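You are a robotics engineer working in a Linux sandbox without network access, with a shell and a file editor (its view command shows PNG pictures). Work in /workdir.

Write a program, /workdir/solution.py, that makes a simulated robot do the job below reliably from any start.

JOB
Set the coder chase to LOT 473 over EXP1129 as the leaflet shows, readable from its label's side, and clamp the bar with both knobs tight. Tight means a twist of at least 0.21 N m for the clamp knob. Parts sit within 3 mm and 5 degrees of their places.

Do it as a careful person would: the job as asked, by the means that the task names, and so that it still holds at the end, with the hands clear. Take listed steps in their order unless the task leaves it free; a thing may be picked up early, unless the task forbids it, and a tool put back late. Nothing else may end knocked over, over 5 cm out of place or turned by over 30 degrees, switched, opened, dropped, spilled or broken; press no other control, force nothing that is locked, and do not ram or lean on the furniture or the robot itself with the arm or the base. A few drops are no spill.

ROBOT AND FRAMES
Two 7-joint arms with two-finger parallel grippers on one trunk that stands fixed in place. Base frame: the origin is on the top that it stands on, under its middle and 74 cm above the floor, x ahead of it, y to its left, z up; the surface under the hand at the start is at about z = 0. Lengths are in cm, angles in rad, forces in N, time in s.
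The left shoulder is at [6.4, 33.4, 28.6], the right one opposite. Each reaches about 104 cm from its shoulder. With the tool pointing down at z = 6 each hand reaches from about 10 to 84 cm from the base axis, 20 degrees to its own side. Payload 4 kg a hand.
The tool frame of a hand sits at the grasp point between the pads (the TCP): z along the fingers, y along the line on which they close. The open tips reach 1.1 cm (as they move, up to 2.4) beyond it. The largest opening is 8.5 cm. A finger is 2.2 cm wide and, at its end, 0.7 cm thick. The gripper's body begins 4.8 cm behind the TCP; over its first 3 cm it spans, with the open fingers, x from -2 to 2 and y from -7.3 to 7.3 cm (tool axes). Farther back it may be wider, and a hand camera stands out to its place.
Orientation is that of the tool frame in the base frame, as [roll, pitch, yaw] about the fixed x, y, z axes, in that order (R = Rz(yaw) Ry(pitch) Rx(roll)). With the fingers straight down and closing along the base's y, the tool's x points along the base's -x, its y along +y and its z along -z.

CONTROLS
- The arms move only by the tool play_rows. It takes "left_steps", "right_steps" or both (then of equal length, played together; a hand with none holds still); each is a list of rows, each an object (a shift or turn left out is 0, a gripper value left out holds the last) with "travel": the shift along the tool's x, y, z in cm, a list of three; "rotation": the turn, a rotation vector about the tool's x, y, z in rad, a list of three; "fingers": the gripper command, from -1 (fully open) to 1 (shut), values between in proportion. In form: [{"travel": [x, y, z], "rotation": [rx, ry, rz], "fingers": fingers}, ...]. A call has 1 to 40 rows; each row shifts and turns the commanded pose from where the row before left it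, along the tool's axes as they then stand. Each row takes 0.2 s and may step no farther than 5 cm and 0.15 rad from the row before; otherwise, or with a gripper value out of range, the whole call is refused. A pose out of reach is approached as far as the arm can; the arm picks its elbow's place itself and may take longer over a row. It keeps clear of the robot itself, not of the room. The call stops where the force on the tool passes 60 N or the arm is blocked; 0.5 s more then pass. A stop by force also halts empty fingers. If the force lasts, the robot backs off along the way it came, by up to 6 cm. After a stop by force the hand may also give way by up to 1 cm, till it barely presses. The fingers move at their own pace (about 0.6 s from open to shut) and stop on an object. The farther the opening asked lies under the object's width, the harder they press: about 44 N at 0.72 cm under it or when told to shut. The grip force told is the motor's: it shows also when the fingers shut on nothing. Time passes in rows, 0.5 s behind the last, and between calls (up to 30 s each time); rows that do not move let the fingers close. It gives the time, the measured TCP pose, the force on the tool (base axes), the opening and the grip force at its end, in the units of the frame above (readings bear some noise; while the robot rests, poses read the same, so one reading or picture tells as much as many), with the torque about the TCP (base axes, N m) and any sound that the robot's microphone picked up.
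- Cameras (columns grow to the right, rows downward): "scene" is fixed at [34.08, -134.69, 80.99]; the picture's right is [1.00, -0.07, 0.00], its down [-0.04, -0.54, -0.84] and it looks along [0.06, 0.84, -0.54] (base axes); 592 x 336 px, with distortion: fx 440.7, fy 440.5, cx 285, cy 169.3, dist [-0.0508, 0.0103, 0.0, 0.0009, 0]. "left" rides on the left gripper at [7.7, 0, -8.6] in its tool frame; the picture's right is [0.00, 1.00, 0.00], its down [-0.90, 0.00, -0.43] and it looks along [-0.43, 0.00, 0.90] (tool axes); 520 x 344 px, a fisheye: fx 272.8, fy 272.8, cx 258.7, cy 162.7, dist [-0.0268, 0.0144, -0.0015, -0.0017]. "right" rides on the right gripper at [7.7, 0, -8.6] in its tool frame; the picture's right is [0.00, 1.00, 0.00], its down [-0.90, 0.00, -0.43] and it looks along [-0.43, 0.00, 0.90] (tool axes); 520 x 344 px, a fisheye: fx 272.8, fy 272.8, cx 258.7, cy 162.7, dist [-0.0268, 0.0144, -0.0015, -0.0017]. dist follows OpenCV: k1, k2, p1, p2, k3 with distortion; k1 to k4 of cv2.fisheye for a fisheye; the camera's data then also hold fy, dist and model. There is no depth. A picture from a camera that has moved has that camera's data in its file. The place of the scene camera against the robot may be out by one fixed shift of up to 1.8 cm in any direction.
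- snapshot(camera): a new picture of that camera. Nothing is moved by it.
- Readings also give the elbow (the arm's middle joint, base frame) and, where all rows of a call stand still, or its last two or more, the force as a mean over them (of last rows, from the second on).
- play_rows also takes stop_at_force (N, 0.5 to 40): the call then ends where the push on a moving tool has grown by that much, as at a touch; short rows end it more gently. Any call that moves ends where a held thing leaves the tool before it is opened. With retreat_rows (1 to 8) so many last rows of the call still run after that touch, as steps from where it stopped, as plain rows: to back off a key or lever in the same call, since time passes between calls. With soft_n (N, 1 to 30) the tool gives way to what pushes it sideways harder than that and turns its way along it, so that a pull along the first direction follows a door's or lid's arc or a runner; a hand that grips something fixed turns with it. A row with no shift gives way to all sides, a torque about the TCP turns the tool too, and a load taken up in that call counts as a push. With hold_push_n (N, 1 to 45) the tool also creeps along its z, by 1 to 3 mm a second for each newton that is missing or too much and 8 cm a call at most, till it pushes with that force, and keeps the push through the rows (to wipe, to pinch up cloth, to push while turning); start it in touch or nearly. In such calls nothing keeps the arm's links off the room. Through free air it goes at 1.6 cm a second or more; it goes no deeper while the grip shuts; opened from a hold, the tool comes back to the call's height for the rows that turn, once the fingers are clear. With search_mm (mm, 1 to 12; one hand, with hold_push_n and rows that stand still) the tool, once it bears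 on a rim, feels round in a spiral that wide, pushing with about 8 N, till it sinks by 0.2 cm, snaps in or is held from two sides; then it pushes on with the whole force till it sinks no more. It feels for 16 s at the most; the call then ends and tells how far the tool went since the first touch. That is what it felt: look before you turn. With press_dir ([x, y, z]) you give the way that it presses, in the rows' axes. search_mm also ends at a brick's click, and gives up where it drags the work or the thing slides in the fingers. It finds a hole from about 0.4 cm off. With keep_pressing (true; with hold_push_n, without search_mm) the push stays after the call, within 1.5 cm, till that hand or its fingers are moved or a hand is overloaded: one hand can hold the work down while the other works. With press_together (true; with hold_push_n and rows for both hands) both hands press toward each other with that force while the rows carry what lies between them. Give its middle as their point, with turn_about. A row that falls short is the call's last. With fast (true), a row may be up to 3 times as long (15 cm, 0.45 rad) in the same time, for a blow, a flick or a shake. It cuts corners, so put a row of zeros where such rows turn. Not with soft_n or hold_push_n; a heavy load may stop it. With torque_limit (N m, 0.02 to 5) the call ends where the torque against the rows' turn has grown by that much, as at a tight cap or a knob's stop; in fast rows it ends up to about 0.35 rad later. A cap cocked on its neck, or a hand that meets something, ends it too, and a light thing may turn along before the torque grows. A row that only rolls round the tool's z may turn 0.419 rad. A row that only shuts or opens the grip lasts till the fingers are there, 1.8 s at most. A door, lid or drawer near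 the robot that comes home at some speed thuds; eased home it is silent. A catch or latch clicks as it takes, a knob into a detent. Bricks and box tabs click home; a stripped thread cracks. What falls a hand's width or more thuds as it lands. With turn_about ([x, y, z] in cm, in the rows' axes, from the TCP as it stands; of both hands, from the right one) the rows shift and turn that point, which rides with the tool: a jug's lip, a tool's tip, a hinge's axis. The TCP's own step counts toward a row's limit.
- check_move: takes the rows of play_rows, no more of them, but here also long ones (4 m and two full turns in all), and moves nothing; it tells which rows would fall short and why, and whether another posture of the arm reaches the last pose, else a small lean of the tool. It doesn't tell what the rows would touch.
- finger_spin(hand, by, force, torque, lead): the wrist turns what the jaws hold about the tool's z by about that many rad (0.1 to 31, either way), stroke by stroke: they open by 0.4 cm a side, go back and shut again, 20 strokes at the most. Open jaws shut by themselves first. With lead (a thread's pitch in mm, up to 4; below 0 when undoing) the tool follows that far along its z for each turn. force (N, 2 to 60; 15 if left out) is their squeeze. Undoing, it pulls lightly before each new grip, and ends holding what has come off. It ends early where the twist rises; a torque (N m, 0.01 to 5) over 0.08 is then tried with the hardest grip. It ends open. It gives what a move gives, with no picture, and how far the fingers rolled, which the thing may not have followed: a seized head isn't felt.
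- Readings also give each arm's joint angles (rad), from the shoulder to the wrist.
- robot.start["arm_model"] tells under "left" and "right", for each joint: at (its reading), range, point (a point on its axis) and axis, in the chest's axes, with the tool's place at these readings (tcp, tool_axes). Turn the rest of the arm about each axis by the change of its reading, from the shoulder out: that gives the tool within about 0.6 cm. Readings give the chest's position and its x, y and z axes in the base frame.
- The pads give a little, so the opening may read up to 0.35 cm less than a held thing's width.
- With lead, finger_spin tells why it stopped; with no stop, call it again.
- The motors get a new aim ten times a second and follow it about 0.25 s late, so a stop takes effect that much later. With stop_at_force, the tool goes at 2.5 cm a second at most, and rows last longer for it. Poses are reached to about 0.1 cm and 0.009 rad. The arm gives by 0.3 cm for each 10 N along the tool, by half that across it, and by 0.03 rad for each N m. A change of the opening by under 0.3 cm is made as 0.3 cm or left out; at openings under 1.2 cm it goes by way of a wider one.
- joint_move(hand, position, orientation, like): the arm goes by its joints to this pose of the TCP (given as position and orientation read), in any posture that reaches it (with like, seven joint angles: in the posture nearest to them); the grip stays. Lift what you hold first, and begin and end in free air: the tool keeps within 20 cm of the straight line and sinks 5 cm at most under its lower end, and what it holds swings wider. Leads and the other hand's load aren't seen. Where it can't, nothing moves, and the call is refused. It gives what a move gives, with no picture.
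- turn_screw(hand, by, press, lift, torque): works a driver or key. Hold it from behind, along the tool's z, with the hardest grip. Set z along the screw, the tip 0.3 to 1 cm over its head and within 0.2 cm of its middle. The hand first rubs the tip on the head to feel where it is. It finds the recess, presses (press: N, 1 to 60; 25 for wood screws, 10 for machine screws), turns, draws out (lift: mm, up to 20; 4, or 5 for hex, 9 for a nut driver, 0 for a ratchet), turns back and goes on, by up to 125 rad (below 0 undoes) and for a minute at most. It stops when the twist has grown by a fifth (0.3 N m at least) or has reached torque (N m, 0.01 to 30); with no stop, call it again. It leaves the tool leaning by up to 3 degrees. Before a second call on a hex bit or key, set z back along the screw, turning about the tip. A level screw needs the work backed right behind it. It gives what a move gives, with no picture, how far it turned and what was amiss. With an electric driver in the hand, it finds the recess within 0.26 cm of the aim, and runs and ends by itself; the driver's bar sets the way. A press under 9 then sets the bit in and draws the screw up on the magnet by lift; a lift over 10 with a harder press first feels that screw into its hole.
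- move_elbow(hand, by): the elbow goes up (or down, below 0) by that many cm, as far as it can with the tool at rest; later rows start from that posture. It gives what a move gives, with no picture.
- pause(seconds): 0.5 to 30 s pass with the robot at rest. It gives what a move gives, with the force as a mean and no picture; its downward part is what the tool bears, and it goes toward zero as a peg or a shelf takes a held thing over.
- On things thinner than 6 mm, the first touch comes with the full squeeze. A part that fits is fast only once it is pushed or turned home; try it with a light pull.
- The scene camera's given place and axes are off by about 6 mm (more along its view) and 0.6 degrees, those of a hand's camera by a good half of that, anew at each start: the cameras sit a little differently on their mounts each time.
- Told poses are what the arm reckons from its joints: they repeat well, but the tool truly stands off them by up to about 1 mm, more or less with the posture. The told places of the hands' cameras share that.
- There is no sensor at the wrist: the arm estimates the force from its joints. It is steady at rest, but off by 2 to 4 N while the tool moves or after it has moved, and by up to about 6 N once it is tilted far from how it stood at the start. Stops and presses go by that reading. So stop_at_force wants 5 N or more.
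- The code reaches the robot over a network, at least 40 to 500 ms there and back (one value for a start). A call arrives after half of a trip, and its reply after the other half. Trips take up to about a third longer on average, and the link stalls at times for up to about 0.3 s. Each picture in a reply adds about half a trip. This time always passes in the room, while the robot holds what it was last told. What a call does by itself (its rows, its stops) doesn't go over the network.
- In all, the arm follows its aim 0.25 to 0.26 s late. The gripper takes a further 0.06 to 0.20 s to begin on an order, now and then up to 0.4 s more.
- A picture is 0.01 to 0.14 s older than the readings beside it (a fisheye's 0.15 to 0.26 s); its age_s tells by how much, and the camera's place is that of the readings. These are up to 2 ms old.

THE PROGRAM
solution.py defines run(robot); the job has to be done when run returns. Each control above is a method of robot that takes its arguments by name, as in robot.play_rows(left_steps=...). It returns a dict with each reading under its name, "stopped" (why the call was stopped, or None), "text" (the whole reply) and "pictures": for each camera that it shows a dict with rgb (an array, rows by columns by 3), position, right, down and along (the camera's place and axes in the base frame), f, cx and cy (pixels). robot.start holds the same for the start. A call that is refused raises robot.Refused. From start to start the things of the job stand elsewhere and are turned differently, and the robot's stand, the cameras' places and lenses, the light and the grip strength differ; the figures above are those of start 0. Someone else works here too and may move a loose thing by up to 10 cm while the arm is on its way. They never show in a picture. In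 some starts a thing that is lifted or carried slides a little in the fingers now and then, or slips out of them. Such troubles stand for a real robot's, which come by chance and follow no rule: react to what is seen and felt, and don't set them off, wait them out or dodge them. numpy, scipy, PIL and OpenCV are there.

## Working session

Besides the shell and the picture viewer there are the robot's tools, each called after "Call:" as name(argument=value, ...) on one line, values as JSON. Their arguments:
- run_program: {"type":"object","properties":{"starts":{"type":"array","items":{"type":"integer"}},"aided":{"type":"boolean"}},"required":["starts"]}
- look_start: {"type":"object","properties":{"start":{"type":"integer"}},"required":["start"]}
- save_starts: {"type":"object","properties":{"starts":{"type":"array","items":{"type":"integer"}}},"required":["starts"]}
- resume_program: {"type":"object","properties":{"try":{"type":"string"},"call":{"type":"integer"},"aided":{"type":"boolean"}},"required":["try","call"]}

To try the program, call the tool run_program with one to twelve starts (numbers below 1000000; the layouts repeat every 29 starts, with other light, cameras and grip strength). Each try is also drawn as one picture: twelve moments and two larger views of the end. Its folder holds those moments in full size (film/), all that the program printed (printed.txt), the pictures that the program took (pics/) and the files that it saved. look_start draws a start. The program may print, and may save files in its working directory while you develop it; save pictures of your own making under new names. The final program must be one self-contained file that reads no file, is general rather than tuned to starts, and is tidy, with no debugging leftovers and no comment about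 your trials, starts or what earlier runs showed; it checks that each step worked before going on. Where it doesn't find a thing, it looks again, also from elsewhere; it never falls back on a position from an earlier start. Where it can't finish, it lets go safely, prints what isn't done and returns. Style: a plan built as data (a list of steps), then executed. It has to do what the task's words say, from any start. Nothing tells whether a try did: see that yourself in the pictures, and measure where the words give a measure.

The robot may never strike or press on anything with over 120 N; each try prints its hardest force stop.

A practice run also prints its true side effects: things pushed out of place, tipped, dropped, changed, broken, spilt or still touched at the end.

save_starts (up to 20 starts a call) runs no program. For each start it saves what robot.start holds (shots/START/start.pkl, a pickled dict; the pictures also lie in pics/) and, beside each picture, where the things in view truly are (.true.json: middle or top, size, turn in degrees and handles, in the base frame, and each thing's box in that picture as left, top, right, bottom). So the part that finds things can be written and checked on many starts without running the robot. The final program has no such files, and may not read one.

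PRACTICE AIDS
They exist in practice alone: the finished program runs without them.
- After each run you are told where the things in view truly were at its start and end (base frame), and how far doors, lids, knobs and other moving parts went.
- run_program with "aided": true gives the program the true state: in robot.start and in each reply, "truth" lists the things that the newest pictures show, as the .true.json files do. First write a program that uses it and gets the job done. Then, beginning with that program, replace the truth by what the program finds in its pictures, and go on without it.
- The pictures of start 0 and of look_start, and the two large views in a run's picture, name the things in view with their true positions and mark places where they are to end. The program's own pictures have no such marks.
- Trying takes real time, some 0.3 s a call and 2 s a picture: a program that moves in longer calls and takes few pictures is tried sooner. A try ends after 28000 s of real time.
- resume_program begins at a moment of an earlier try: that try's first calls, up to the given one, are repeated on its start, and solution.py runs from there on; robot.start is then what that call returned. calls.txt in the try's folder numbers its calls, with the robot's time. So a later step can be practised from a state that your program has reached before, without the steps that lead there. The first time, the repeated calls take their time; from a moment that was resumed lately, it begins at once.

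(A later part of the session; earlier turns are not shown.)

```bash
cd /workdir; cat dev/p9_job.py
```

```text
# ---------------------------------------------------------------- handling the parts

ON_THE_BENCH = (0.2, 0.2, 0, 0, 0, 0.05)


def look_at(cell, hand, part):
    """Corrects the pose of a loose part from a picture taken above it."""
    picture, name = hand.picture(), str(part)
    shows = part in cell.take_in(picture)
    if part.kind == "bar" and part in cell.parts:
        part.pose, shows = fit_part(picture, part, part.pose, (1, 1, 0, 0, 0, 0.1))
    if not shows:
        hand.failures.append(hand.tool)
        cell.forget(part)
    if not shows or str(part) != name:
        raise Trouble(f"{name} is not where it was")


def fit_load(hand, part, picture):
    """Corrects where the part sits in the fingers, between which it can slide and turn; tells whether it shows."""
    expected, across = picture.tool @ hand.held_at, np.abs(hand.held_at[1, :3])
    spread = np.r_[(0.12, 0.12, 0.5) * (1.1 - across), 0.005 + 0.1 * across]
    pose, shows = fit_part(picture, part, expected, (0, 0, 0.5, 0, 0, 0) if part.kind == "knob" else spread,
                           0.015 if part.look is None else 0.01)
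    D('load', six(inverse(expected) @ pose))  #D
    if shows:
        hand.held_at = inverse(picture.tool) @ pose
    return shows


def measure_load(hand):
    """A new picture in which the held part is allowed for, and whether that shows in the fingers."""
    picture = hand.picture()
    shows = fit_load(hand, hand.load, picture)
    picture.blockers += Part(hand.load.kind, picture.tool @ hand.held_at).solids()
    return picture, shows


def gripped(hand, part):
    """Whether the shut fingers hold the part; notes where.  If it is hidden from the camera, its width has to do.

    Any hold on a fallen block will do, since that is looked at again after it is set down.
    """
    grip = hand.berth.grip
    hand.held_at = inverse(grip.tool)
    if part.kind == "fallen":
        return hand.opening > EMPTY
    picture = hand.picture()
    pose, shows = fit_part(picture, part, part.pose, ON_THE_BENCH)
    hidden = not picture.sees(part.face()).all()
    if shows or not hidden:
        hand.held_at = inverse(picture.tool) @ pose
    if part.kind == "type" and not hidden:
        hand.held_at[:3, :3] = grip.tool[:3, :3].T
        shows = fit_load(hand, part, picture)
        part.look = face_look(picture, picture.tool @ hand.held_at)
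    D('held', six(grip.tool @ hand.held_at), hidden)  #D
    return (shows or hidden) and -0.45 < hand.opening - grip.width < 0.25


def take(cell, part, berth):
    """Looks at the part from above it, grips it where it now is and lifts it."""
    hand, part.pose, part.look = berth.hand, berth.pose, None
    hand.travel(berth.way_in()[0], berth.opening)
    if part.kind != "fallen":
        look_at(cell, hand, part)
    D('take', hand.name, str(part), six(inverse(berth.pose) @ part.pose), xyy(part.pose), part.match, berth.opening, six(berth.grip.tool))  #D
    again = taking_berths(cell, part, [part.pose], [hand], [berth.grip])
    if not again or max(np.divide(apart(part.pose, berth.pose), (2.5, 0.4))) > 1:
        raise Trouble(f"{part} has to be taken in another way")
    hand.berth = berth = again[0]
    way = berth.way_in()
    hand.follow(way[:6], 0.6, berth.opening)
    if hand.feel(way[6:]):
        hand.set_fingers(0)
        D('gripped', hand.opening, hand.reading("gripper_force"))  #D
        if gripped(hand, part):
            hand.load = part
            return hand.leave()
        cell.forget(part)
    hand.failures.append(way[0])
    hand.let_go()
    raise Trouble(f"{part} was not gripped")


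def set_down(cell, berth):
    """Stands the held part on the bench."""
    hand, part = berth.hand, berth.hand.load
    hand.travel(berth.way_in()[0])
    picture, _ = measure_load(hand)
    cell.take_in(picture)
    if not berths(cell, part, [berth.pose], [hand], [berth.grip], (1.2,), (berth.rise,)):
        raise Trouble(f"the place for {part} is taken")
    hand.berth = berth
    way = way_out(berth.pose @ inverse(hand.held_at), berth.rise)[::-1]
    hand.follow(way[:6], 0.6)
    hand.feel([*way[6:], raised(way[-1], -0.4)], 6)
    hand.let_go()
    part.pose = berth.pose


def make_room(cell, part):
    """The berths at which the part can be taken.  While there are none, other parts of the job are moved away."""
    def gap(other):
        return min(solid.distance(part.pose[:3, 3]) for solid in other.solids())

    others = [other for other in cell.loose() if other is not part and (other.sign or other.kind) in NEEDED]
    for other in sorted(others, key=gap)[:4]:
        if gap(other) > 9 or taking_berths(cell, part, part.likes(part.pose)):
            break
        takes = taking_berths(cell, other, other.likes(other.pose))
        carry = plan_relay(cell, other, takes, UPRIGHT[other.kind], cell.chase.pose, lambda pose: 0, Carry(), 9)
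        if carry.take is not None:
            take(cell, other, carry.take)
            set_down(cell, carry.leave)
    takes = taking_berths(cell, part, part.likes(part.pose))
    if not takes:
        cell.forget(part)
        raise Trouble(f"no hand has room to take {part}")
    return takes


def examine(cell, spot):
    """The block that has fallen at that spot, as pictures from three sides show it; None if there is none."""
    hands, pictures = [hand for hand in cell.hands if hand.calibrated], []
    for _ in range(3):
        used = [yaw_of(picture.tool) for picture in pictures]
        pictures.append(cell.view(spot[None], np.ones(1), [spot], 22, hands, used))
        cell.take_in(pictures[-1])
    rests = (UPRIGHT["type"], *LYING, ON_ITS_HEAD)
    if spot[2] > CHASE_TOP:
        blots, middles = zip(*(blot_on_chase(picture, cell.chase.pose, cell.over_chase()) for picture in pictures))
        part = fit_silhouettes(blots, np.median(middles, axis=0), rests)
        part.pose, found = cell.chase.pose @ part.pose, part.match > 0.5
    else:
        known = cell.low_solids(frame(spot))
        part = fit_silhouettes([blot_on_bench(picture, spot, known) for picture in pictures], spot, rests)
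        found = part.match > 0.72 and part.pose[2, 2] < 0.5
    D('examined', part.match, (part.pose @ frame((0, 0, -1.9)))[:3, 3], part.pose[:3, 2])  #D
    return part if found else None


def suspects(cell, picture):
    """The spots at which the picture may show a fallen block, on the bench or on the chase."""
    blot, middle = blot_on_chase(picture, cell.chase.pose, cell.over_chase())
    on_chase = blot.covered.mean() > 0.008 and fit_silhouettes([blot], middle, (UPRIGHT["type"], *LYING)).match > 0.45
    D('  on chase', blot.covered.mean(), on_chase)  #D
    spots = find_fallen(picture, cell.low_solids(picture.pose, reach=90))
    return spots + [apply(cell.chase.pose, middle)] if on_chase else spots


def wanted(cell, kind, sign=""):
    """A loose part of that kind.  If none is known it is looked for, and fallen blocks are stood up to be read."""
    def known():
        return [part for part in cell.loose() if (part.kind, part.sign) == (kind, sign)]

    def suspected():
        return [spot for picture in cell.pictures[-1:] if kind == "type" for spot in suspects(cell, picture)
                if all(np.linalg.norm(spot - other) > 2.5 for other in cleared)]

    cleared = []
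    for _ in range(8):
        found = cell.search(lambda: known() or suspected(), cell.last_seen.get(sign or kind))
        if known():
            return max(known(), key=lambda part: part.match)
        if not found:
            break
        fallen, cell.pictures = examine(cell, found[0]), []
        if fallen is None:
            cleared.append(found[0])
        else:
            cell.parts.append(fallen)
            try:
                carry = plan_righting(cell, fallen, make_room(cell, fallen))
            finally:
                cell.forget(fallen)
            take(cell, fallen, carry.take)
            set_down(cell, carry.leave)
            cell.last_seen[sign] = fallen.pose
    raise Trouble(f"{Part(kind, None, sign)} is not in sight")


def bring(cell, part, seat, berths_for):
    """Gets the part into a hand with a grip that suits its seat, which is given in the chase's axes.

    The hand ends above the seat.
    """
    for _ in range(6):
        ends = berths_for(cell, part, cell.chase.pose @ seat)
        carry = plan_carry(cell, part, make_room(cell, part), ends)
        hand = carry.take.hand
        if not hand.calibrated:
            cell.calibrate(hand)
            continue
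        take(cell, part, carry.take)
        if carry.leave in ends:
            hand.travel(carry.leave.way_in()[0])
            hand.berth = carry.leave
            return hand
        set_down(cell, carry.leave)
    raise Trouble(f"{part} cannot be brought to its place")


def lower_into_place(cell, hand, entry, beyond=0.0):
    """Lowers the held part to its berth and returns how far above that it ends.

    It feels for the way in where the part meets an edge, which lies entry above the berth.
    """
    part, berth = hand.load, hand.berth
    in_chase = inverse(cell.chase.pose) @ berth.pose
    for _ in range(3):
        picture, shows = measure_load(hand)
        cell.fit_chase(picture)
        goal = cell.chase.pose @ in_chase @ inverse(hand.held_at)
        way = way_out(goal, berth.rise)[::-1]
        if not shows or apart(goal, berth.pose @ berth.grip.tool)[1] > 0.25:
            raise Trouble(f"{part} has slid too far in the fingers")
        hand.follow([tool for tool in way if tool[2, 3] > goal[2, 3] + entry + 0.5], 0.5)
        hand.feel([raised(goal, -beyond)])
        if (hand.tool - goal)[2, 3] > entry / 2:
            hand.play([{}] * 2, hold_push_n=6, search_mm=4, press_dir=(-hand.tool[2, :3]).tolist())
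            D('searched', six(inverse(goal) @ hand.tool), [(k, v) for k, v in cell.readings.items() if not k.startswith(('left', 'right', 'chest', 'text', 'pict'))])  #D
        if (hand.tool - goal)[2, 3] < entry / 2:
            return (hand.tool - goal)[2, 3]
        hand.leave()
    hand.calibrated = False
    raise Trouble(f"{part} does not go into its place")


def check_seat(cell, hand, part, seat):
    """How high the part stands above its seat; None if neither this view nor a second one shows it there."""
    def seen_in(picture):
        seated = cell.chase.pose @ seat
        pose, shows = fit_part(picture, part, seated, (0.04, 0.04, 0.5, 0.003, 0.003, 0.02))
        D('seated', six(inverse(seated) @ pose), shows)  #D
        return (pose - seated)[2, 3] if shows else None

    part.look = None
    height = seen_in(hand.picture())
    if height is None:
        spot = (cell.chase.pose @ seat)[None, :3, 3]
        picture = cell.view(spot, np.ones(1), spot, 21, [hand], [yaw_of(hand.tool)])
        cell.fit_chase(picture)
        height = seen_in(picture)
    return height


def place(cell, kind, sign, seat, berths_for, entry, beyond=0.0):
    """Sets a part on its seat.  Returns it, and how high above the seat it was felt and is seen (None if it is not).

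    A part that was lost just above the seat may have dropped into it.
    """
    part, lost = Part(kind, cell.chase.pose @ seat, sign), cell.last_seen.get(sign or kind)
    if lost is not None and np.linalg.norm((lost - part.pose)[:2, 3]) < 5:
        height = check_seat(cell, cell.busy, part, seat)
        if height is not None:
            cell.parts.append(part)
            del cell.last_seen[sign or kind]
            return part, height, height
    part = wanted(cell, kind, sign)
    hand = bring(cell, part, seat, berths_for)
    short = (hand.berth.pose - cell.chase.pose @ seat)[2, 3]
    felt = short + lower_into_place(cell, hand, entry - short, beyond)
    hand.let_go()
    return part, felt, check_seat(cell, hand, part, seat)


def press_home(cell, part, seat):
    """Pushes a block down with the shut fingers; returns how far above its seat it is then felt and seen."""
    berth = first_of(pocket_berths(cell, part, cell.chase.pose @ seat), f"press {part} home")
    hand, tool = berth.hand, berth.way_in()[0]
    hand.travel(tool, 0)
    hand.berth = berth
    tool = shifted(tool, (cell.chase.pose @ seat - tool)[:3, 3] - tip_reach(0) * tool[:3, 2])
    hand.follow([raised(tool, 4)], 0.5)
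    hand.feel([tool], 12)
    felt = (hand.tool - tool)[2, 3]
    hand.leave()
    hand.set_fingers(berth.opening)
    return felt, check_seat(cell, hand, part, seat)


def recover(cell):
    """After a trouble, the hands end empty and above the parts, and the chase's place is known."""
    for hand in cell.hands:
        if hand.load:
            hand.play([{}])
            hand.leave()
        elif hand.berth:
            hand.let_go()
    if cell.leaflet is not None and not cell.search(lambda: cell.chase in cell.parts, cell.last_seen.get("chase")):
        raise Trouble("the chase is not in sight")
    for hand in cell.hands:
        if hand.load:
            set_down(cell, spare_berth(cell, hand))


# ---------------------------------------------------------------- the steps of the job

LEAD, THREAD_LENGTH, TWIST = 0.125, 0.78, 0.4


def survey(cell):
    if cell.leaflet is None:
        cell.look_round()
    cell.search(lambda: cell.chase in cell.parts and not cell.lacking())
    if cell.chase not in cell.parts:
        raise Trouble("the chase is not in sight")


def set_type(cell, sign, pocket):
    seat = pocket_place(pocket)
    part, felt, height = place(cell, "type", sign, seat, pocket_berths, TYPE_HEIGHT - HEAD_HEIGHT)
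    if height is not None and min(height, felt) > 0.4:
        felt, height = press_home(cell, part, seat)
    if height is None or min(height, felt) > 0.4:
        cell.forget(part)
        raise Trouble(f"{part} does not sit in its pocket")
    part.pose, part.placed, cell.filled[pocket] = cell.chase.pose @ seat, True, part


def lay_bar(cell):
    seat = frame((0, 0, SHOULDER + BAR_HEIGHT))
    part, felt, height = place(cell, "bar", "", seat, bar_berths, STUD_TIP - SHOULDER, 0.2)
    part.pose = cell.chase.pose @ seat
    if felt > 0.3 and (height is None or height > 0.4):
        part.pose = raised(part.pose, felt if height is None else height)
        raise Trouble("the bar does not lie on the type")
    part.placed = True


def knob_place(x):
    return frame((x, 0, SHOULDER + BAR_HEIGHT + KNOB_HEIGHT))


def put_knob(cell, x):
    seat = raised(knob_place(x), THREAD_LENGTH)
    part, _, height = place(cell, "knob", "", seat, knob_berths, STUD_TIP - SHOULDER - BAR_HEIGHT - THREAD_LENGTH, 0.3)
    if height is None:
        cell.forget(part)
        raise Trouble("the knob does not sit on its stud")
    part.pose, part.placed = cell.chase.pose @ seat, True


def turn_tight(hand, part, knob, lowest):
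    """Turns the knob between the fingers, stroke by stroke, until the twist has risen to TWIST three times over.

    After each stroke the hand takes for the stud's axis the place to which the knob has drawn it.
    """
    grip, stops, way = hand.berth.grip, 0, stroke(knob, hand.berth.grip)
    for _ in range(round(2 * math.pi / STROKE_ANGLE * (THREAD_LENGTH / LEAD + 4))):
        at = int(np.argmin([apart(hand.tool, tool)[1] for tool in way]))
        hand.follow(way[max(at - 1, 0)::-1])
        if apart(hand.tool, way[0])[0] > 0.1:
            hand.follow(way[:1])
        hand.set_fingers(0)
        if hand.opening < grip.width - 0.7:
            raise Trouble("the knob is not between the fingers")
        begun = hand.tool @ inverse(grip.tool)
        stopped = hand.play(rows_along(way[0], list(way[1:]), 0.5 if stops else 1), torque_limit=TWIST)["stopped"]
        stops = stops + 1 if stopped and "torque" in stopped else 0
        ended = hand.tool @ inverse(grip.tool)
        sunk = (STROKE_ANGLE / 2 - yaw_of(inverse(knob) @ ended)) / (2 * math.pi) * LEAD
        D('stroke', stops, hand.opening, hand.reading("moment")[2], hand.reading("contact_force"), (begun - knob)[:3, 3], (ended - knob)[:3, 3], xyy(ended)[3])  #D
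        knob = shifted(knob, (*((begun + ended) / 2 - knob)[:2, 3], max(-sunk, lowest - knob[2, 3])))
        part.pose, way = shifted(part.pose, (0, 0, (knob - part.pose)[2, 3])), stroke(knob, grip)
        hand.set_fingers(hand.berth.opening)
        if stops == 3:
            return hand.follow(way[1:len(way) // 2 + 1])
    raise Trouble("the knob does not get tight")


def tighten_knob(cell, x):
    seat = knob_place(x)
    part = min(cell.parts, key=lambda p: apart(p.pose, cell.chase.pose @ seat)[0] + 99 * (p.kind != "knob"))
    berth = first_of(turning_berths(cell, part, cell.chase.pose @ seat), "turn the knob")
    hand, turned = berth.hand, inverse(cell.chase.pose) @ berth.pose
    if not hand.calibrated:
        cell.calibrate(hand)
    hand.travel(berth.way_in()[0], berth.opening)
    hand.berth = berth
    cell.fit_chase(hand.picture())
    lowest = (cell.chase.pose @ seat)[2, 3]
    knob = raised(cell.chase.pose @ turned, part.pose[2, 3] - lowest)
    way = berth.way_in(knob)
    hand.follow(way[1:-3], 0.6)
    if not hand.feel(way[-3:]):
        raise Trouble("the fingers do not get round the knob")
    try:
        turn_tight(hand, part, knob, lowest)
    except Trouble:
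        hand.failures.append(berth.way_in()[0])
        raise
    hand.leave()
    height = check_seat(cell, hand, part, seat)
    if part.pose[2, 3] > lowest + 0.2 and (height is None or height > 0.4):
        raise Trouble("the knob sticks before it is down")


def clear_hands(cell):
    for hand in cell.hands:
        hand.withdraw()


LINES = ("LOT 473", "EXP1129")
PLAN = [
    ("find the parts", survey),
    *((f"set {sign} in line {row + 1}", set_type, sign, (row, column))
      for row, line in enumerate(LINES) for column, sign in enumerate(line) if sign != " "),
    ("lay the bar over the studs", lay_bar),
    ("put a knob on the left stud", put_knob, -STUD_X),
    ("put a knob on the right stud", put_knob, STUD_X),
    ("tighten the left knob", tighten_knob, -STUD_X),
    ("tighten the right knob", tighten_knob, STUD_X),
    ("clear the hands", clear_hands),
]


def attempt(cell, name, step, *arguments):
    """Does a step, and does it again after a trouble; tells whether it is done."""
    for count in range(8):
        try:
            if count:
                recover(cell)
            step(cell, *arguments)
            return True
        except Trouble as trouble:
            print(f"{name}: {trouble}")
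            D('TROUBLE', trouble)  #D
    return False


def run(robot):
    cell = Cell(robot)
    for index, step in enumerate(PLAN):
        if SKIP(cell, index): continue  #D
        if not attempt(cell, *step):
            for last_step in (recover, clear_hands):
                with contextlib.suppress(Trouble):
                    last_step(cell)
            print("Not done:", "; ".join(name for name, *_ in PLAN[index:]))
            return
    print("The chase is set and clamped.")
```

```bash
cd /workdir; cat dev/p0_head.py dev/p5_parts.py
```

```text
"""Set the coder chase to LOT 473 over EXP1129 and clamp the bar with both knobs.

Lengths are in cm, angles in rad, forces in N.  The job is the list PLAN at the end of this file.
"""
import collections
import contextlib
import copy
import heapq
import itertools
import math
from dataclasses import dataclass, field

import cv2
import numpy as np
from scipy.ndimage import map_coordinates
from scipy.optimize import least_squares, minimize
from scipy.spatial.transform import Rotation

# ---------------------------------------------------------------- the parts
# Each part's pose has its origin in the middle of its top face.  The chase's x runs along its rows and its label
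# lies toward -y; a block's sign stands upright toward +y.

CHASE_HALF, CHASE_TOP = (12.03, 5.25), 2.7
PITCH, ROW_OFFSET, POCKET_HALF = 2.25, 2.6, (0.76, 0.95)
LABEL_Y, LABEL_HALF = -4.52, (4.44, 0.45)
STUD_X, SHOULDER, STUD_TIP = 10.2, 1.5, 4.0
HEAD_HALF, SHANK_HALF, HEAD_HEIGHT, TYPE_HEIGHT = (1.0, 1.4), (0.75, 0.95), 1.5, 3.8
BAR_HALF, BAR_HEIGHT, BAR_HOLE = (11.8, 1.5), 1.0, 0.4
KNOB_HEIGHT, KNOB_BORE = 1.9, 0.55

# How the parts rest on a spot of the bench.  A block that is not upright counts as a part of the kind "fallen".
UPRIGHT = {"type": frame((0, 0, TYPE_HEIGHT)), "bar": frame((0, 0, BAR_HEIGHT)), "knob": frame((0, 0, KNOB_HEIGHT))}
LYING = [frame((0, -TYPE_HEIGHT / 2, HEAD_HALF[1]), (math.pi / 2, 0, 0)),
         frame((TYPE_HEIGHT / 2, 0, HEAD_HALF[0]), (0, math.pi / 2, 0))]
ON_ITS_HEAD = frame(rotvec=(math.pi, 0, 0))
POCKETS = [(row, column) for row in (0, 1) for column in range(7)]

# The white signs, as strokes through points (x, y, x, y, ...) on the top face, in 0.1 mm.  F, 5 and 8 are spare type.
UNDERLINE = (-55, -92, 55, -92)
SIGNS = {
    "L": [(-39, 75, -41, -50, 42, -50)],
    "O": [(-15, 72, -44, 48, -51, -2, -32, -42, 7, -53, 41, -33, 52, 16, 39, 57, 9, 72)],
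    "T": [(-51, 71, 51, 71), (0, 71, 0, -53)],
    "E": [(44, 71, -46, 72, -47, -50, 49, -50), (-40, 12, 38, 11)],
    "X": [(-42, 74, 45, -52), (40, 74, -46, -54)],
    "P": [(-44, -54, -47, 71, 18, 70, 44, 56, 45, 20, 20, 1, -40, 0)],
    "F": [(44, 74, -40, 72, -37, -54), (-36, 4, 42, 4)],
    "1": [(-38, 54, 3, 74, 0, -40), (-38, -51, 38, -51)],
    "2": [(-34, 49, -20, 67, 9, 71, 34, 59, 35, 26, -23, -25, -38, -52, 41, -51)],
    "3": [(-35, 51, -16, 70, 23, 67, 37, 45, 17, 11, -4, 10, 15, 11, 41, -20, 27, -48, -13, -52, -38, -31)],
    "4": [(25, -52, 23, 81, -51, -19, 46, -23)],
    "5": [(35, 73, -29, 74, -34, 15, 12, 25, 36, 11, 40, -28, 17, -50, -16, -50, -37, -32)],
    "7": [(-39, 70, 41, 70, -5, -12, -14, -54)],
    "8": [(-21, 19, -39, 57, -23, 78, 10, 82, 35, 65, 24, 22, -19, 21, -40, -13, -28, -37, 0, -50, 30, -40, 43, -10,
           19, 22)],
    "9": [(41, 10, -14, -1, -34, 16, -33, 55, -9, 71, 19, 68, 35, 48, 37, -21, 18, -48, -12, -52, -32, -39)],
}
STROKE, UNDERLINE_STROKE = 0.148, 0.097


@dataclass(eq=False)
class Part:
    kind: str
    pose: np.ndarray
    sign: str = ""
    match: float = 0.0
    sharpness: float = 0.0
    placed: bool = False
    look: np.ndarray = None

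    def __str__(self):
        return "the fallen block" if self.kind == "fallen" else f"the {self.kind} {self.sign}".strip()

    def likes(self, pose):
        """The poses at which it is just as it is at the given one."""
        count = {"type": 1, "fallen": 2, "bar": 2, "knob": 12}[self.kind]
        return [pose @ flat(0, 0, 2 * math.pi * i / count) for i in range(count)]

    def boxes(self):
        """Its shape, in its own axes."""
        own = np.eye(4)
        if self.kind in ("type", "fallen"):
            return [box(own, (-HEAD_HALF[0], -HEAD_HALF[1], -HEAD_HEIGHT), (*HEAD_HALF, 0)),
                    box(own, (-SHANK_HALF[0], -SHANK_HALF[1], -TYPE_HEIGHT), (*SHANK_HALF, -HEAD_HEIGHT))]
        if self.kind == "bar":
            return [box(own, (-BAR_HALF[0], -BAR_HALF[1], -BAR_HEIGHT), (*BAR_HALF, 0))]
        if self.kind == "knob":
            return [box(flat(0, 0, yaw), (-1.4, -0.8, -KNOB_HEIGHT), (1.4, 0.8, 0)) for yaw in (0, 1.05, 2.1)]
        return [box(own, (-CHASE_HALF[0], -CHASE_HALF[1], -CHASE_TOP), (*CHASE_HALF, -0.02)),
                *(box(own, (x - 0.6, -0.6, 0), (x + 0.6, 0.6, STUD_TIP)) for x in (-STUD_X, STUD_X))]

    def solids(self):
        return [Box(self.pose @ b.pose, b.half) for b in self.boxes()]

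    def face(self):
        """Points spread over the middle of its top."""
        return apply(self.pose, lattice(span(0.8, 0.2), span(0.8, 0.2)).reshape(-1, 3))

    def balls(self, pose):
        """Balls (x, y, z, radius) that cover it while it is carried at that pose."""
        if self.kind in ("type", "fallen"):
            balls = np.array([(0, y, -0.8, 1.25) for y in (-0.55, 0.55)] + [(0, 0, -2.7, 1.1)])
        elif self.kind == "bar":
            balls = np.array([(x, y, -0.4, 0.75) for x in span(11.2, 1.4) for y in (-0.85, 0.85)])
        else:
            balls = np.array([(0.7 * math.cos(a), 0.7 * math.sin(a), -0.95, 0.95) for a in span(2.4, 1.2)])
        return np.c_[apply(pose, balls[:, :3]), balls[:, 3]]


def pocket_place(pocket):
    """Where a block's top is when it sits in that pocket, in the chase's axes; row 0 is the upper line."""
    row, column = pocket
    return frame(((column - 3) * PITCH, ROW_OFFSET * (1 - 2 * row), HEAD_HEIGHT))


# ---------------------------------------------------------------- finding the parts

FACE = lattice(span(1.6, 0.05), span(1.6, 0.05))


def stroke_cover(stroke, half_width):
    points = np.reshape(stroke, (-1, 2)) / 100
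    distance = np.min([rod((*a, 0), (*b, 0), half_width).distance(FACE) for a, b in zip(points, points[1:])], axis=0)
    return np.clip(0.5 - distance / 0.05, 0, 1)


SIGN_IMAGES = {sign: np.max([stroke_cover(s, STROKE) for s in strokes] + [stroke_cover(UNDERLINE, UNDERLINE_STROKE)],
                            axis=0).astype(np.float32) for sign, strokes in SIGNS.items()}


def normalised(rows):
    rows = rows - rows.mean(axis=-1, keepdims=True)
    return rows / (np.linalg.norm(rows, axis=-1, keepdims=True) + 1e-6)


def sign_bank():
    """Every sign at every 10 degrees, as rows to be compared with a round patch."""
    disc = np.linalg.norm(FACE[::2, ::2], axis=-1) < 1.32
    names, rows = [], []
    for (sign, image), degrees in itertools.product(SIGN_IMAGES.items(), range(0, 360, 10)):
        turned = cv2.warpAffine(blur(image, 2.6), cv2.getRotationMatrix2D((32, 32), -degrees, 1), image.shape)
        names.append((sign, math.radians(degrees)))
        rows.append(turned[::2, ::2][disc])
    return disc, names, normalised(np.array(rows))


def face_look(picture, pose, points=FACE):
    """The picture's values at points on a block's top."""
    return picture.exactly(picture.rgb[..., 1], apply(pose, points))


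def fit_sign(picture, pose, sign, spread, look=None, starts=((0, 0, 0),), gain=0.0):
    """The pose near the given one at which the sign best matches the picture, and how well it does (up to 1).

    Gloss and shadows on the face don't count.  look is the same face from an earlier picture, if there is one.
    The given pose stays unless another matches better by gain.
    """
    spread = np.array(spread, float)
    used = within(FACE[..., 0], FACE[..., 1], HEAD_HALF[0] - 0.15, HEAD_HALF[1] - 0.2) > 0.5
    used &= np.indices(used.shape).sum(axis=0) % 2 == 0
    seen = picture.sees(apply(pose, FACE[used]))
    if seen.mean() < 0.6:
        return pose, 0.0
    if look is None:
        look = blur(SIGN_IMAGES[sign], 0.6 + 17 * np.linalg.norm(pose[:3, 3] - picture.eye) / picture.focal[0])
    points, look = FACE[used][seen], look[used][seen]
    x, y = points[:, :2].T
    shades = [x ** i * y ** j for i in range(4) for j in range(4 - i)]
    basis = np.linalg.qr(np.array(shades + [look, look * x, look * y]).T)[0]
    shading, strokes = basis[:, :len(shades)], basis[:, len(shades):]

    def unexplained(values):
        shown = face_look(picture, nudged(pose, values * spread), points)
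        shown = normalised(shown - shading @ (shown @ shading))
        return shown - strokes @ (shown @ strokes) * (shown @ look > 0)

    values = best_fit(unexplained, spread, starts, 70)
    stayed, moved = (math.sqrt(max(1 - np.linalg.norm(unexplained(v)) ** 2, 0)) for v in (np.zeros(6), values))
    return (pose, stayed) if stayed > moved - gain else (nudged(pose, values * spread), moved)


def read_block(picture, spot, bank):
    """The standing block whose sign shows at about that spot."""
    disc, names, rows = bank
    patch = picture.at(picture.rgb[..., 1].copy(), lattice(span(2.4, 0.1), span(2.4, 0.1)) + spot)
    strokes = cv2.morphologyEx(patch, cv2.MORPH_TOPHAT, cv2.getStructuringElement(cv2.MORPH_ELLIPSE, (9, 9)))
    windows = np.lib.stride_tricks.sliding_window_view(strokes[3:-3, 3:-3], disc.shape)
    scores = normalised(windows[..., disc]) @ rows.T
    red = np.median(picture.at(picture.blue, lattice(span(0.8, 0.1), span(0.8, 0.1)) + spot)) < -0.5
    scores[..., [sign.isalpha() != red for sign, _ in names]] = -1
    tried, best = [], Part("type", frame(spot))
    for index in np.argsort(-scores.max(axis=(0, 1)))[:40]:
        sign, yaw = names[index]
        row, column = np.unravel_index(scores[..., index].argmax(), scores.shape[:2])
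        if len(tried) == 4 or scores[row, column, index] < 0.5:
            break
        if not any(sign == s and abs(wrap(yaw - y)) < 0.6 for s, y in tried):
            tried.append((sign, yaw))
            start = flat(spot[0] + 0.1 * (column - 5), spot[1] + 0.1 * (row - 5), yaw, spot[2])
            pose, match = fit_sign(picture, start, sign, (0.3, 0.3, 0, 0, 0, 0.2))
            if match > best.match:
                best = Part("type", pose, sign, match, picture.sharpness(spot))
    return best


def area_in_view(picture, z, step, reach=42):
    """A lattice at that height round the point below the camera."""
    return lattice(span(reach, step) + picture.eye[0], span(reach, step) + picture.eye[1], z)


def peaks(values, points, least, gap):
    """The points at which the values are highest within the gap, best first."""
    size = 2 * round(gap / (points[0, 1, 0] - points[0, 0, 0])) + 1
    top = (values >= cv2.dilate(values, np.ones((size, size), np.uint8))) & (values > least)
    return points[top][np.argsort(-values[top])]


def find_blocks(picture, bank):
    """The standing blocks that a picture shows: a bright spot of fine strokes, not blue, within a darker rim."""
    points = area_in_view(picture, TYPE_HEIGHT, 0.15, min(42, 1.4 * picture.eye[2]))
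    light = picture.at(picture.light, points)
    spot = blur(light, 3.0) - blur(light, 6.0)
    strokes = blur(np.maximum(light - blur(light, 2.0), 0), 3.0)
    likely = np.sqrt(np.maximum(spot * strokes, 0)) * (blur(picture.at(picture.blue, points), 3.0) < -0.1)
    spots = peaks(likely * (picture.sharpness(points) > 4.5), points, 0.03, 1.0)
    spots = [spot for spot in spots[:120] if picture.sees(spot + lattice((-1.1, 1.1), (-1.1, 1.1))).all()]
    return [block for block in (read_block(picture, spot, bank) for spot in spots[:40]) if block.match > 0.89]


def cast(points, eye, z=0.0):
    """Where the lines of sight through the points cross that height."""
    return eye + (points - eye) * (eye[2] - z) / (eye[2] - points[..., 2:])


def silhouette(pose, eye, points):
    """What a block at that pose hides from the eye of a lattice of points on the ground below it."""
    image, step = np.zeros(points.shape[:2], np.float32), points[0, 1, 0] - points[0, 0, 0]
    for solid in Part("type", pose).solids():
        corners = cast(apply(solid.pose, (solid.half - 0.05) * list(itertools.product((-1, 1), repeat=3))), eye)
        cv2.fillConvexPoly(image, cv2.convexHull(np.int32(16 * (corners - points[0, 0])[:, :2] / step)), 1, shift=4)
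    return image


@dataclass
class Blot:
    """What something red or black covers, from an eye, of a lattice on the ground, and what is seen of the lattice."""
    eye: np.ndarray
    points: np.ndarray
    covered: np.ndarray
    seen: np.ndarray


def blot_on_bench(picture, spot, known):
    points = lattice(span(5, 0.0625), span(5, 0.0625)) + cast(spot, picture.eye)
    blue, seen = picture.at(picture.blue, points), picture.sees(points, [solid.grown(0.25) for solid in known])
    value = np.uint8(picture.at(picture.rgb, points)[..., 2])
    dark = 0.5 + (0.58 - value / (cv2.medianBlur(value, 101) + 1.0)) / 0.3
    coloured = blue / np.clip(cv2.erode(blur(blue, 2.0), np.ones((7, 7))), -1.0, -0.33)
    blot = cv2.morphologyEx(np.clip(np.maximum(dark, coloured), 0, 1) * seen, cv2.MORPH_CLOSE, np.ones((11, 11)))
    labels = cv2.connectedComponents(cv2.morphologyEx(np.uint8(blot > 0.5), cv2.MORPH_OPEN, np.ones((7, 7))))[1]
    middle = np.bincount(labels[68:93, 68:93].ravel(), minlength=2)[1:].argmax() + 1
    blot *= cv2.dilate(np.uint8(labels == middle), np.ones((9, 9)))
    return Blot(picture.eye, points, np.clip(2 * blot - 0.5, 0, 1) * seen, seen)


def blot_on_chase(picture, chase, known):
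    """The darkest blot on the chase's plate, between its pockets, and its middle; both are in the chase's axes."""
    points = lattice(span(CHASE_HALF[0] - 0.3, 0.08), span(CHASE_HALF[1] - 0.3, 0.08))
    x, y, _ = np.moveaxis(points, -1, 0)
    pockets = within(x - PITCH * np.clip(np.round(x / PITCH), -3, 3), np.abs(y) - ROW_OFFSET, *POCKET_HALF, 0.4)
    seen = picture.sees(apply(chase, points), [solid.grown(0.2) for solid in known]) & (pockets < 0.1)
    value = picture.at(picture.rgb, apply(chase, points))[..., 2]
    dark = np.clip(0.5 + (0.6 - value * blur(seen, 40) / (blur(value * seen, 40) + 1e-3)) / 0.2, 0, 1) * seen
    middle = points.reshape(-1, 3)[blur(dark, 13).argmax()]
    eye = apply(inverse(chase), picture.eye)
    return Blot(eye, points, dark * (np.linalg.norm(points - middle, axis=-1) < 3.7), seen), cast(middle, eye, 1.2)


def fit_silhouettes(blots, spot, rests):
    """The block at about that spot, resting in one of these ways, whose outline best matches the blots."""
    def mismatch(values, rest):
        wrong, whole = 0.0, 1.0
        for blot in blots:
            cover = silhouette(flat(*values) @ rest, blot.eye, blot.points)
            hidden = 0.15 * (cover * ~blot.seen).sum()
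            wrong += np.abs(cover * blot.seen - blot.covered).sum() + hidden
            whole += np.maximum(cover * blot.seen, blot.covered).sum() + hidden
        return wrong / whole

    fits = []
    for rest in rests:
        starts = sorted(((*spot[:2], yaw) for yaw in span(3, 0.25)), key=lambda values: mismatch(values, rest))
        for start in (starts[0], next(start for start in starts if abs(wrap(start[2] - starts[0][2])) > 1.2),
                      np.add(starts[0], (0, 0, math.pi))):
            simplex = start + np.vstack([np.zeros(3), np.diag((0.4, 0.4, 0.2))])
            fit = minimize(mismatch, start, (rest,), "Nelder-Mead", options={"initial_simplex": simplex, "maxfev": 70})
            fits.append(Part("fallen", flat(*fit.x) @ rest, match=1 - fit.fun))
    D('  silhouette', spot[:2], np.array([fit.match for fit in fits]))  #D
    return max(fits, key=lambda part: part.match)


def find_fallen(picture, known):
    """Where blocks may have fallen: red or black blots of about that shape on the bench, beside the known solids."""
    points = area_in_view(picture, 0, 0.2, min(42, 1.2 * picture.eye[2]))
    dark = (picture.at(picture.blue, points) < -0.1) & (picture.at(picture.light, points) < -0.45)
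    dark[dark] = picture.sees(points[dark], [s.grown(0.25) for s in known]) & (picture.sharpness(points[dark]) > 5)
    count, labels = cv2.connectedComponents(cv2.morphologyEx(np.uint8(dark), cv2.MORPH_OPEN, np.ones((4, 4))))
    blots = [points[labels == label] for label in range(1, count)]
    spots = [cast(blot.mean(axis=0), picture.eye, 1.5) for blot in blots if 4 < len(blot) * 0.2 ** 2 < 24]
    return [spot for spot in spots
            if fit_silhouettes([blot_on_bench(picture, spot, known)], spot, (*LYING, ON_ITS_HEAD)).match > 0.7]


def chase_outlines(filled):
    pockets = [side for pocket in POCKETS if pocket not in filled
               for side in rectangle(*pocket_place(pocket)[:2, 3], 0, *POCKET_HALF)]
    return [Outline.of("light", pockets, 0.4, 0.06),
            Outline.of("blue", rectangle(0, 0, 0, *CHASE_HALF), 0.8, 0.025, rim=True),
            Outline.of("blue", rectangle(0, LABEL_Y, 0, *LABEL_HALF, 0.15), 0.6, 0.04, -1)]


def fit_type(picture, pose, filled):
    """The chase's pose as the signs of the type in it show it, or None where too few of them show."""
    starts, places, shown = lattice(span(0.6, 0.2), span(0.6, 0.2)).reshape(-1, 3), [], []
    for pocket, part in filled.items():
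        fit, match = fit_sign(picture, pose @ pocket_place(pocket), part.sign, (0.3, 0.3, 0, 0, 0, 0.03), starts=starts)
        if match > 0.88:
            places.append(pocket_place(pocket)[:3, 3])
            shown.append(fit[:3, 3])
    D('  signs', len(shown))  #D
    if len(shown) < 3:
        return None

    def errors(values):
        return np.r_[softened((apply(pose @ flat(*values), places) - shown).ravel() / 0.06, 1.5), values[2] / 0.01]

    return pose @ flat(*least_squares(errors, np.zeros(3)).x)


def find_chase(pictures):
    """The chase by its two rows of dark pockets or heads on a grey plate, and how well it shows (100 is plainly)."""
    points = REACHED + CHASE_TOP * UP

    def dark(picture):
        return np.clip(picture.at(blur(picture.light, 9) - picture.light, points), -0.3, 0.3)

    def grey(picture):
        return np.abs(picture.at(picture.blue, points) + 0.3) < 0.18

    def plate(x, y, yaw):
        rows, top = within(x, np.abs(y) - ROW_OFFSET, 3.5 * PITCH, POCKET_HALF[1]), within(x, y, *CHASE_HALF)
        around = within(x, y, CHASE_HALF[0] + 1.5, CHASE_HALF[1] + 1.5)
        return 4 * (rows - top * rows.sum() / top.sum()), 0.5 * (2 * top - around - rows)
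    plate.radius = 15.5

    layers = [mosaic(pictures, points, feature)[0] for feature in (dark, grey)]
    score, pose = best_matches(layers, plate, points, np.radians(np.arange(0, 180, 2)))[0]
    return label_in_front(pictures, raised(pose, CHASE_TOP)), score


def label_in_front(pictures, pose):
    """The chase's pose, turned half round if its blue label shows on the other side."""
    def blueness(way):
        strip = apply(way, lattice(span(LABEL_HALF[0], 0.2), span(0.8, 0.2) + LABEL_Y))
        return mosaic(pictures, strip, lambda p: np.clip(p.at(p.blue, strip) - 0.08, 0, 0.2))[0].mean()

    return max((pose @ flat(0, 0, yaw) for yaw in (0, math.pi)), key=blueness)


BAR_RIM = Outline.of("blue", rectangle(0, 0, 0, *BAR_HALF), 0.7, 0.02, rim=True)
BAR_EDGES = Outline.of("light", rectangle(0, 0, 0, *BAR_HALF), 0.5, 0.03, 0, rim=True)
BAR_HOLES = Outline.of("light", circle(-STUD_X, 0, 0, BAR_HOLE) + circle(STUD_X, 0, 0, BAR_HOLE), 1, 0.04)


def find_bar(pictures, chase, also):
    """The bar, a grey strip of its size with the blue top all round it, and how well it shows (100 is plainly)."""
    points = lattice(span(48, 0.5) + chase[0, 3], span(48, 0.5) + chase[1, 3], BAR_HEIGHT)

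    def grey(picture):
        shows = (np.abs(picture.at(picture.blue, points) + 0.3) < 0.18) & (picture.at(picture.light, points) > -0.5)
        return 2.0 * shows - 1

    def bench(picture):
        return 2.0 * (np.abs(picture.at(picture.blue, points)) < 0.15) - 1

    def strip(x, y, yaw):
        top = within(x, y, *BAR_HALF)
        return top, 0.8 * (within(x, y, BAR_HALF[0] + 2, BAR_HALF[1] + 2) - within(x, y, *np.add(BAR_HALF, 0.5)))
    strip.radius = 14.5

    layers = [mosaic(pictures, points, feature, also)[0] for feature in (grey, bench)]
    score, pose = best_matches(layers, strip, points, np.radians(np.arange(0, 180, 2)))[0]
    return raised(pose, BAR_HEIGHT), score


def fit_knob(picture, pose, spread, starts):
    """The pose near the given one at which the knob's brass bore best matches the picture, and how well it does."""
    spread, points = np.array(spread, float), FACE[::2, ::2].reshape(-1, 3)
    points = points[np.linalg.norm(points, axis=1) < 1.05]
    look = normalised(np.clip(np.linalg.norm(points, axis=1) - KNOB_BORE, -0.15, 0.15))

    def unexplained(values):
        return normalised(np.clip(picture.exactly(picture.blue, apply(nudged(pose, values * spread), points)),
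                                  -0.3, 0.5)) - look

    values = best_fit(unexplained, spread, starts, 25)
    return nudged(pose, values * spread), 1 - np.linalg.norm(unexplained(values)) ** 2 / 2


def find_knobs(picture, also):
    """The knobs that a picture shows: round spots of a deeper blue than the bench's, with a brass bore."""
    points = area_in_view(picture, KNOB_HEIGHT - 0.4, 0.2, min(42, 1.4 * picture.eye[2]))
    deep = picture.at(picture.blue, points) > 0.25
    starts, knobs = lattice(span(1, 0.2), span(1, 0.2)).reshape(-1, 3), []
    for spot in peaks(blur(deep, 4.0) * (picture.sharpness(points) > 3.5), points, 0.45, 2.0):
        if picture.sees(spot + lattice((-1, 1), (-1, 1)), also).all():
            pose, match = fit_knob(picture, frame((*spot[:2], KNOB_HEIGHT)), (0.3, 0.3, 0, 0, 0, 0), starts)
            knobs.append(Part("knob", pose, "", match, picture.sharpness(spot)))
    return [knob for knob in knobs if knob.match > 0.6]


def fit_part(picture, part, pose, spread, gain=0.0):
    """The part's pose in a picture from close by, and whether it truly shows there.

    spread says how far the given pose may be off along and about the part's own axes.
    """
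    steps = [span(2.5 * s, 0.15) if s > 0.12 else [0] for s in spread[:3]]
    starts = list(itertools.product(*steps))
    if part.kind == "fallen":
        return pose, True
    if part.kind == "type":
        pose, match = fit_sign(picture, pose, part.sign, spread, part.look, starts, gain)
    elif part.kind == "knob":
        pose, match = fit_knob(picture, pose, spread, starts)
    else:
        reaches = [reach for reach in (1.2, 0.6, 0.3, 0.15) if reach <= 2 * max(spread[1], spread[2] / 2, 0.15)]
        pose, met = fit_outlines([picture], pose, [BAR_RIM, BAR_EDGES, BAR_HOLES], spread, reaches)
        D('  bar met', met)  #D
        match = max(met[:2]) * (met[2] > 0.15)
    D('  fit', part.kind, part.sign, match)  #D
    return pose, match > {"type": 0.85, "knob": 0.8, "bar": 0.5}[part.kind]
```

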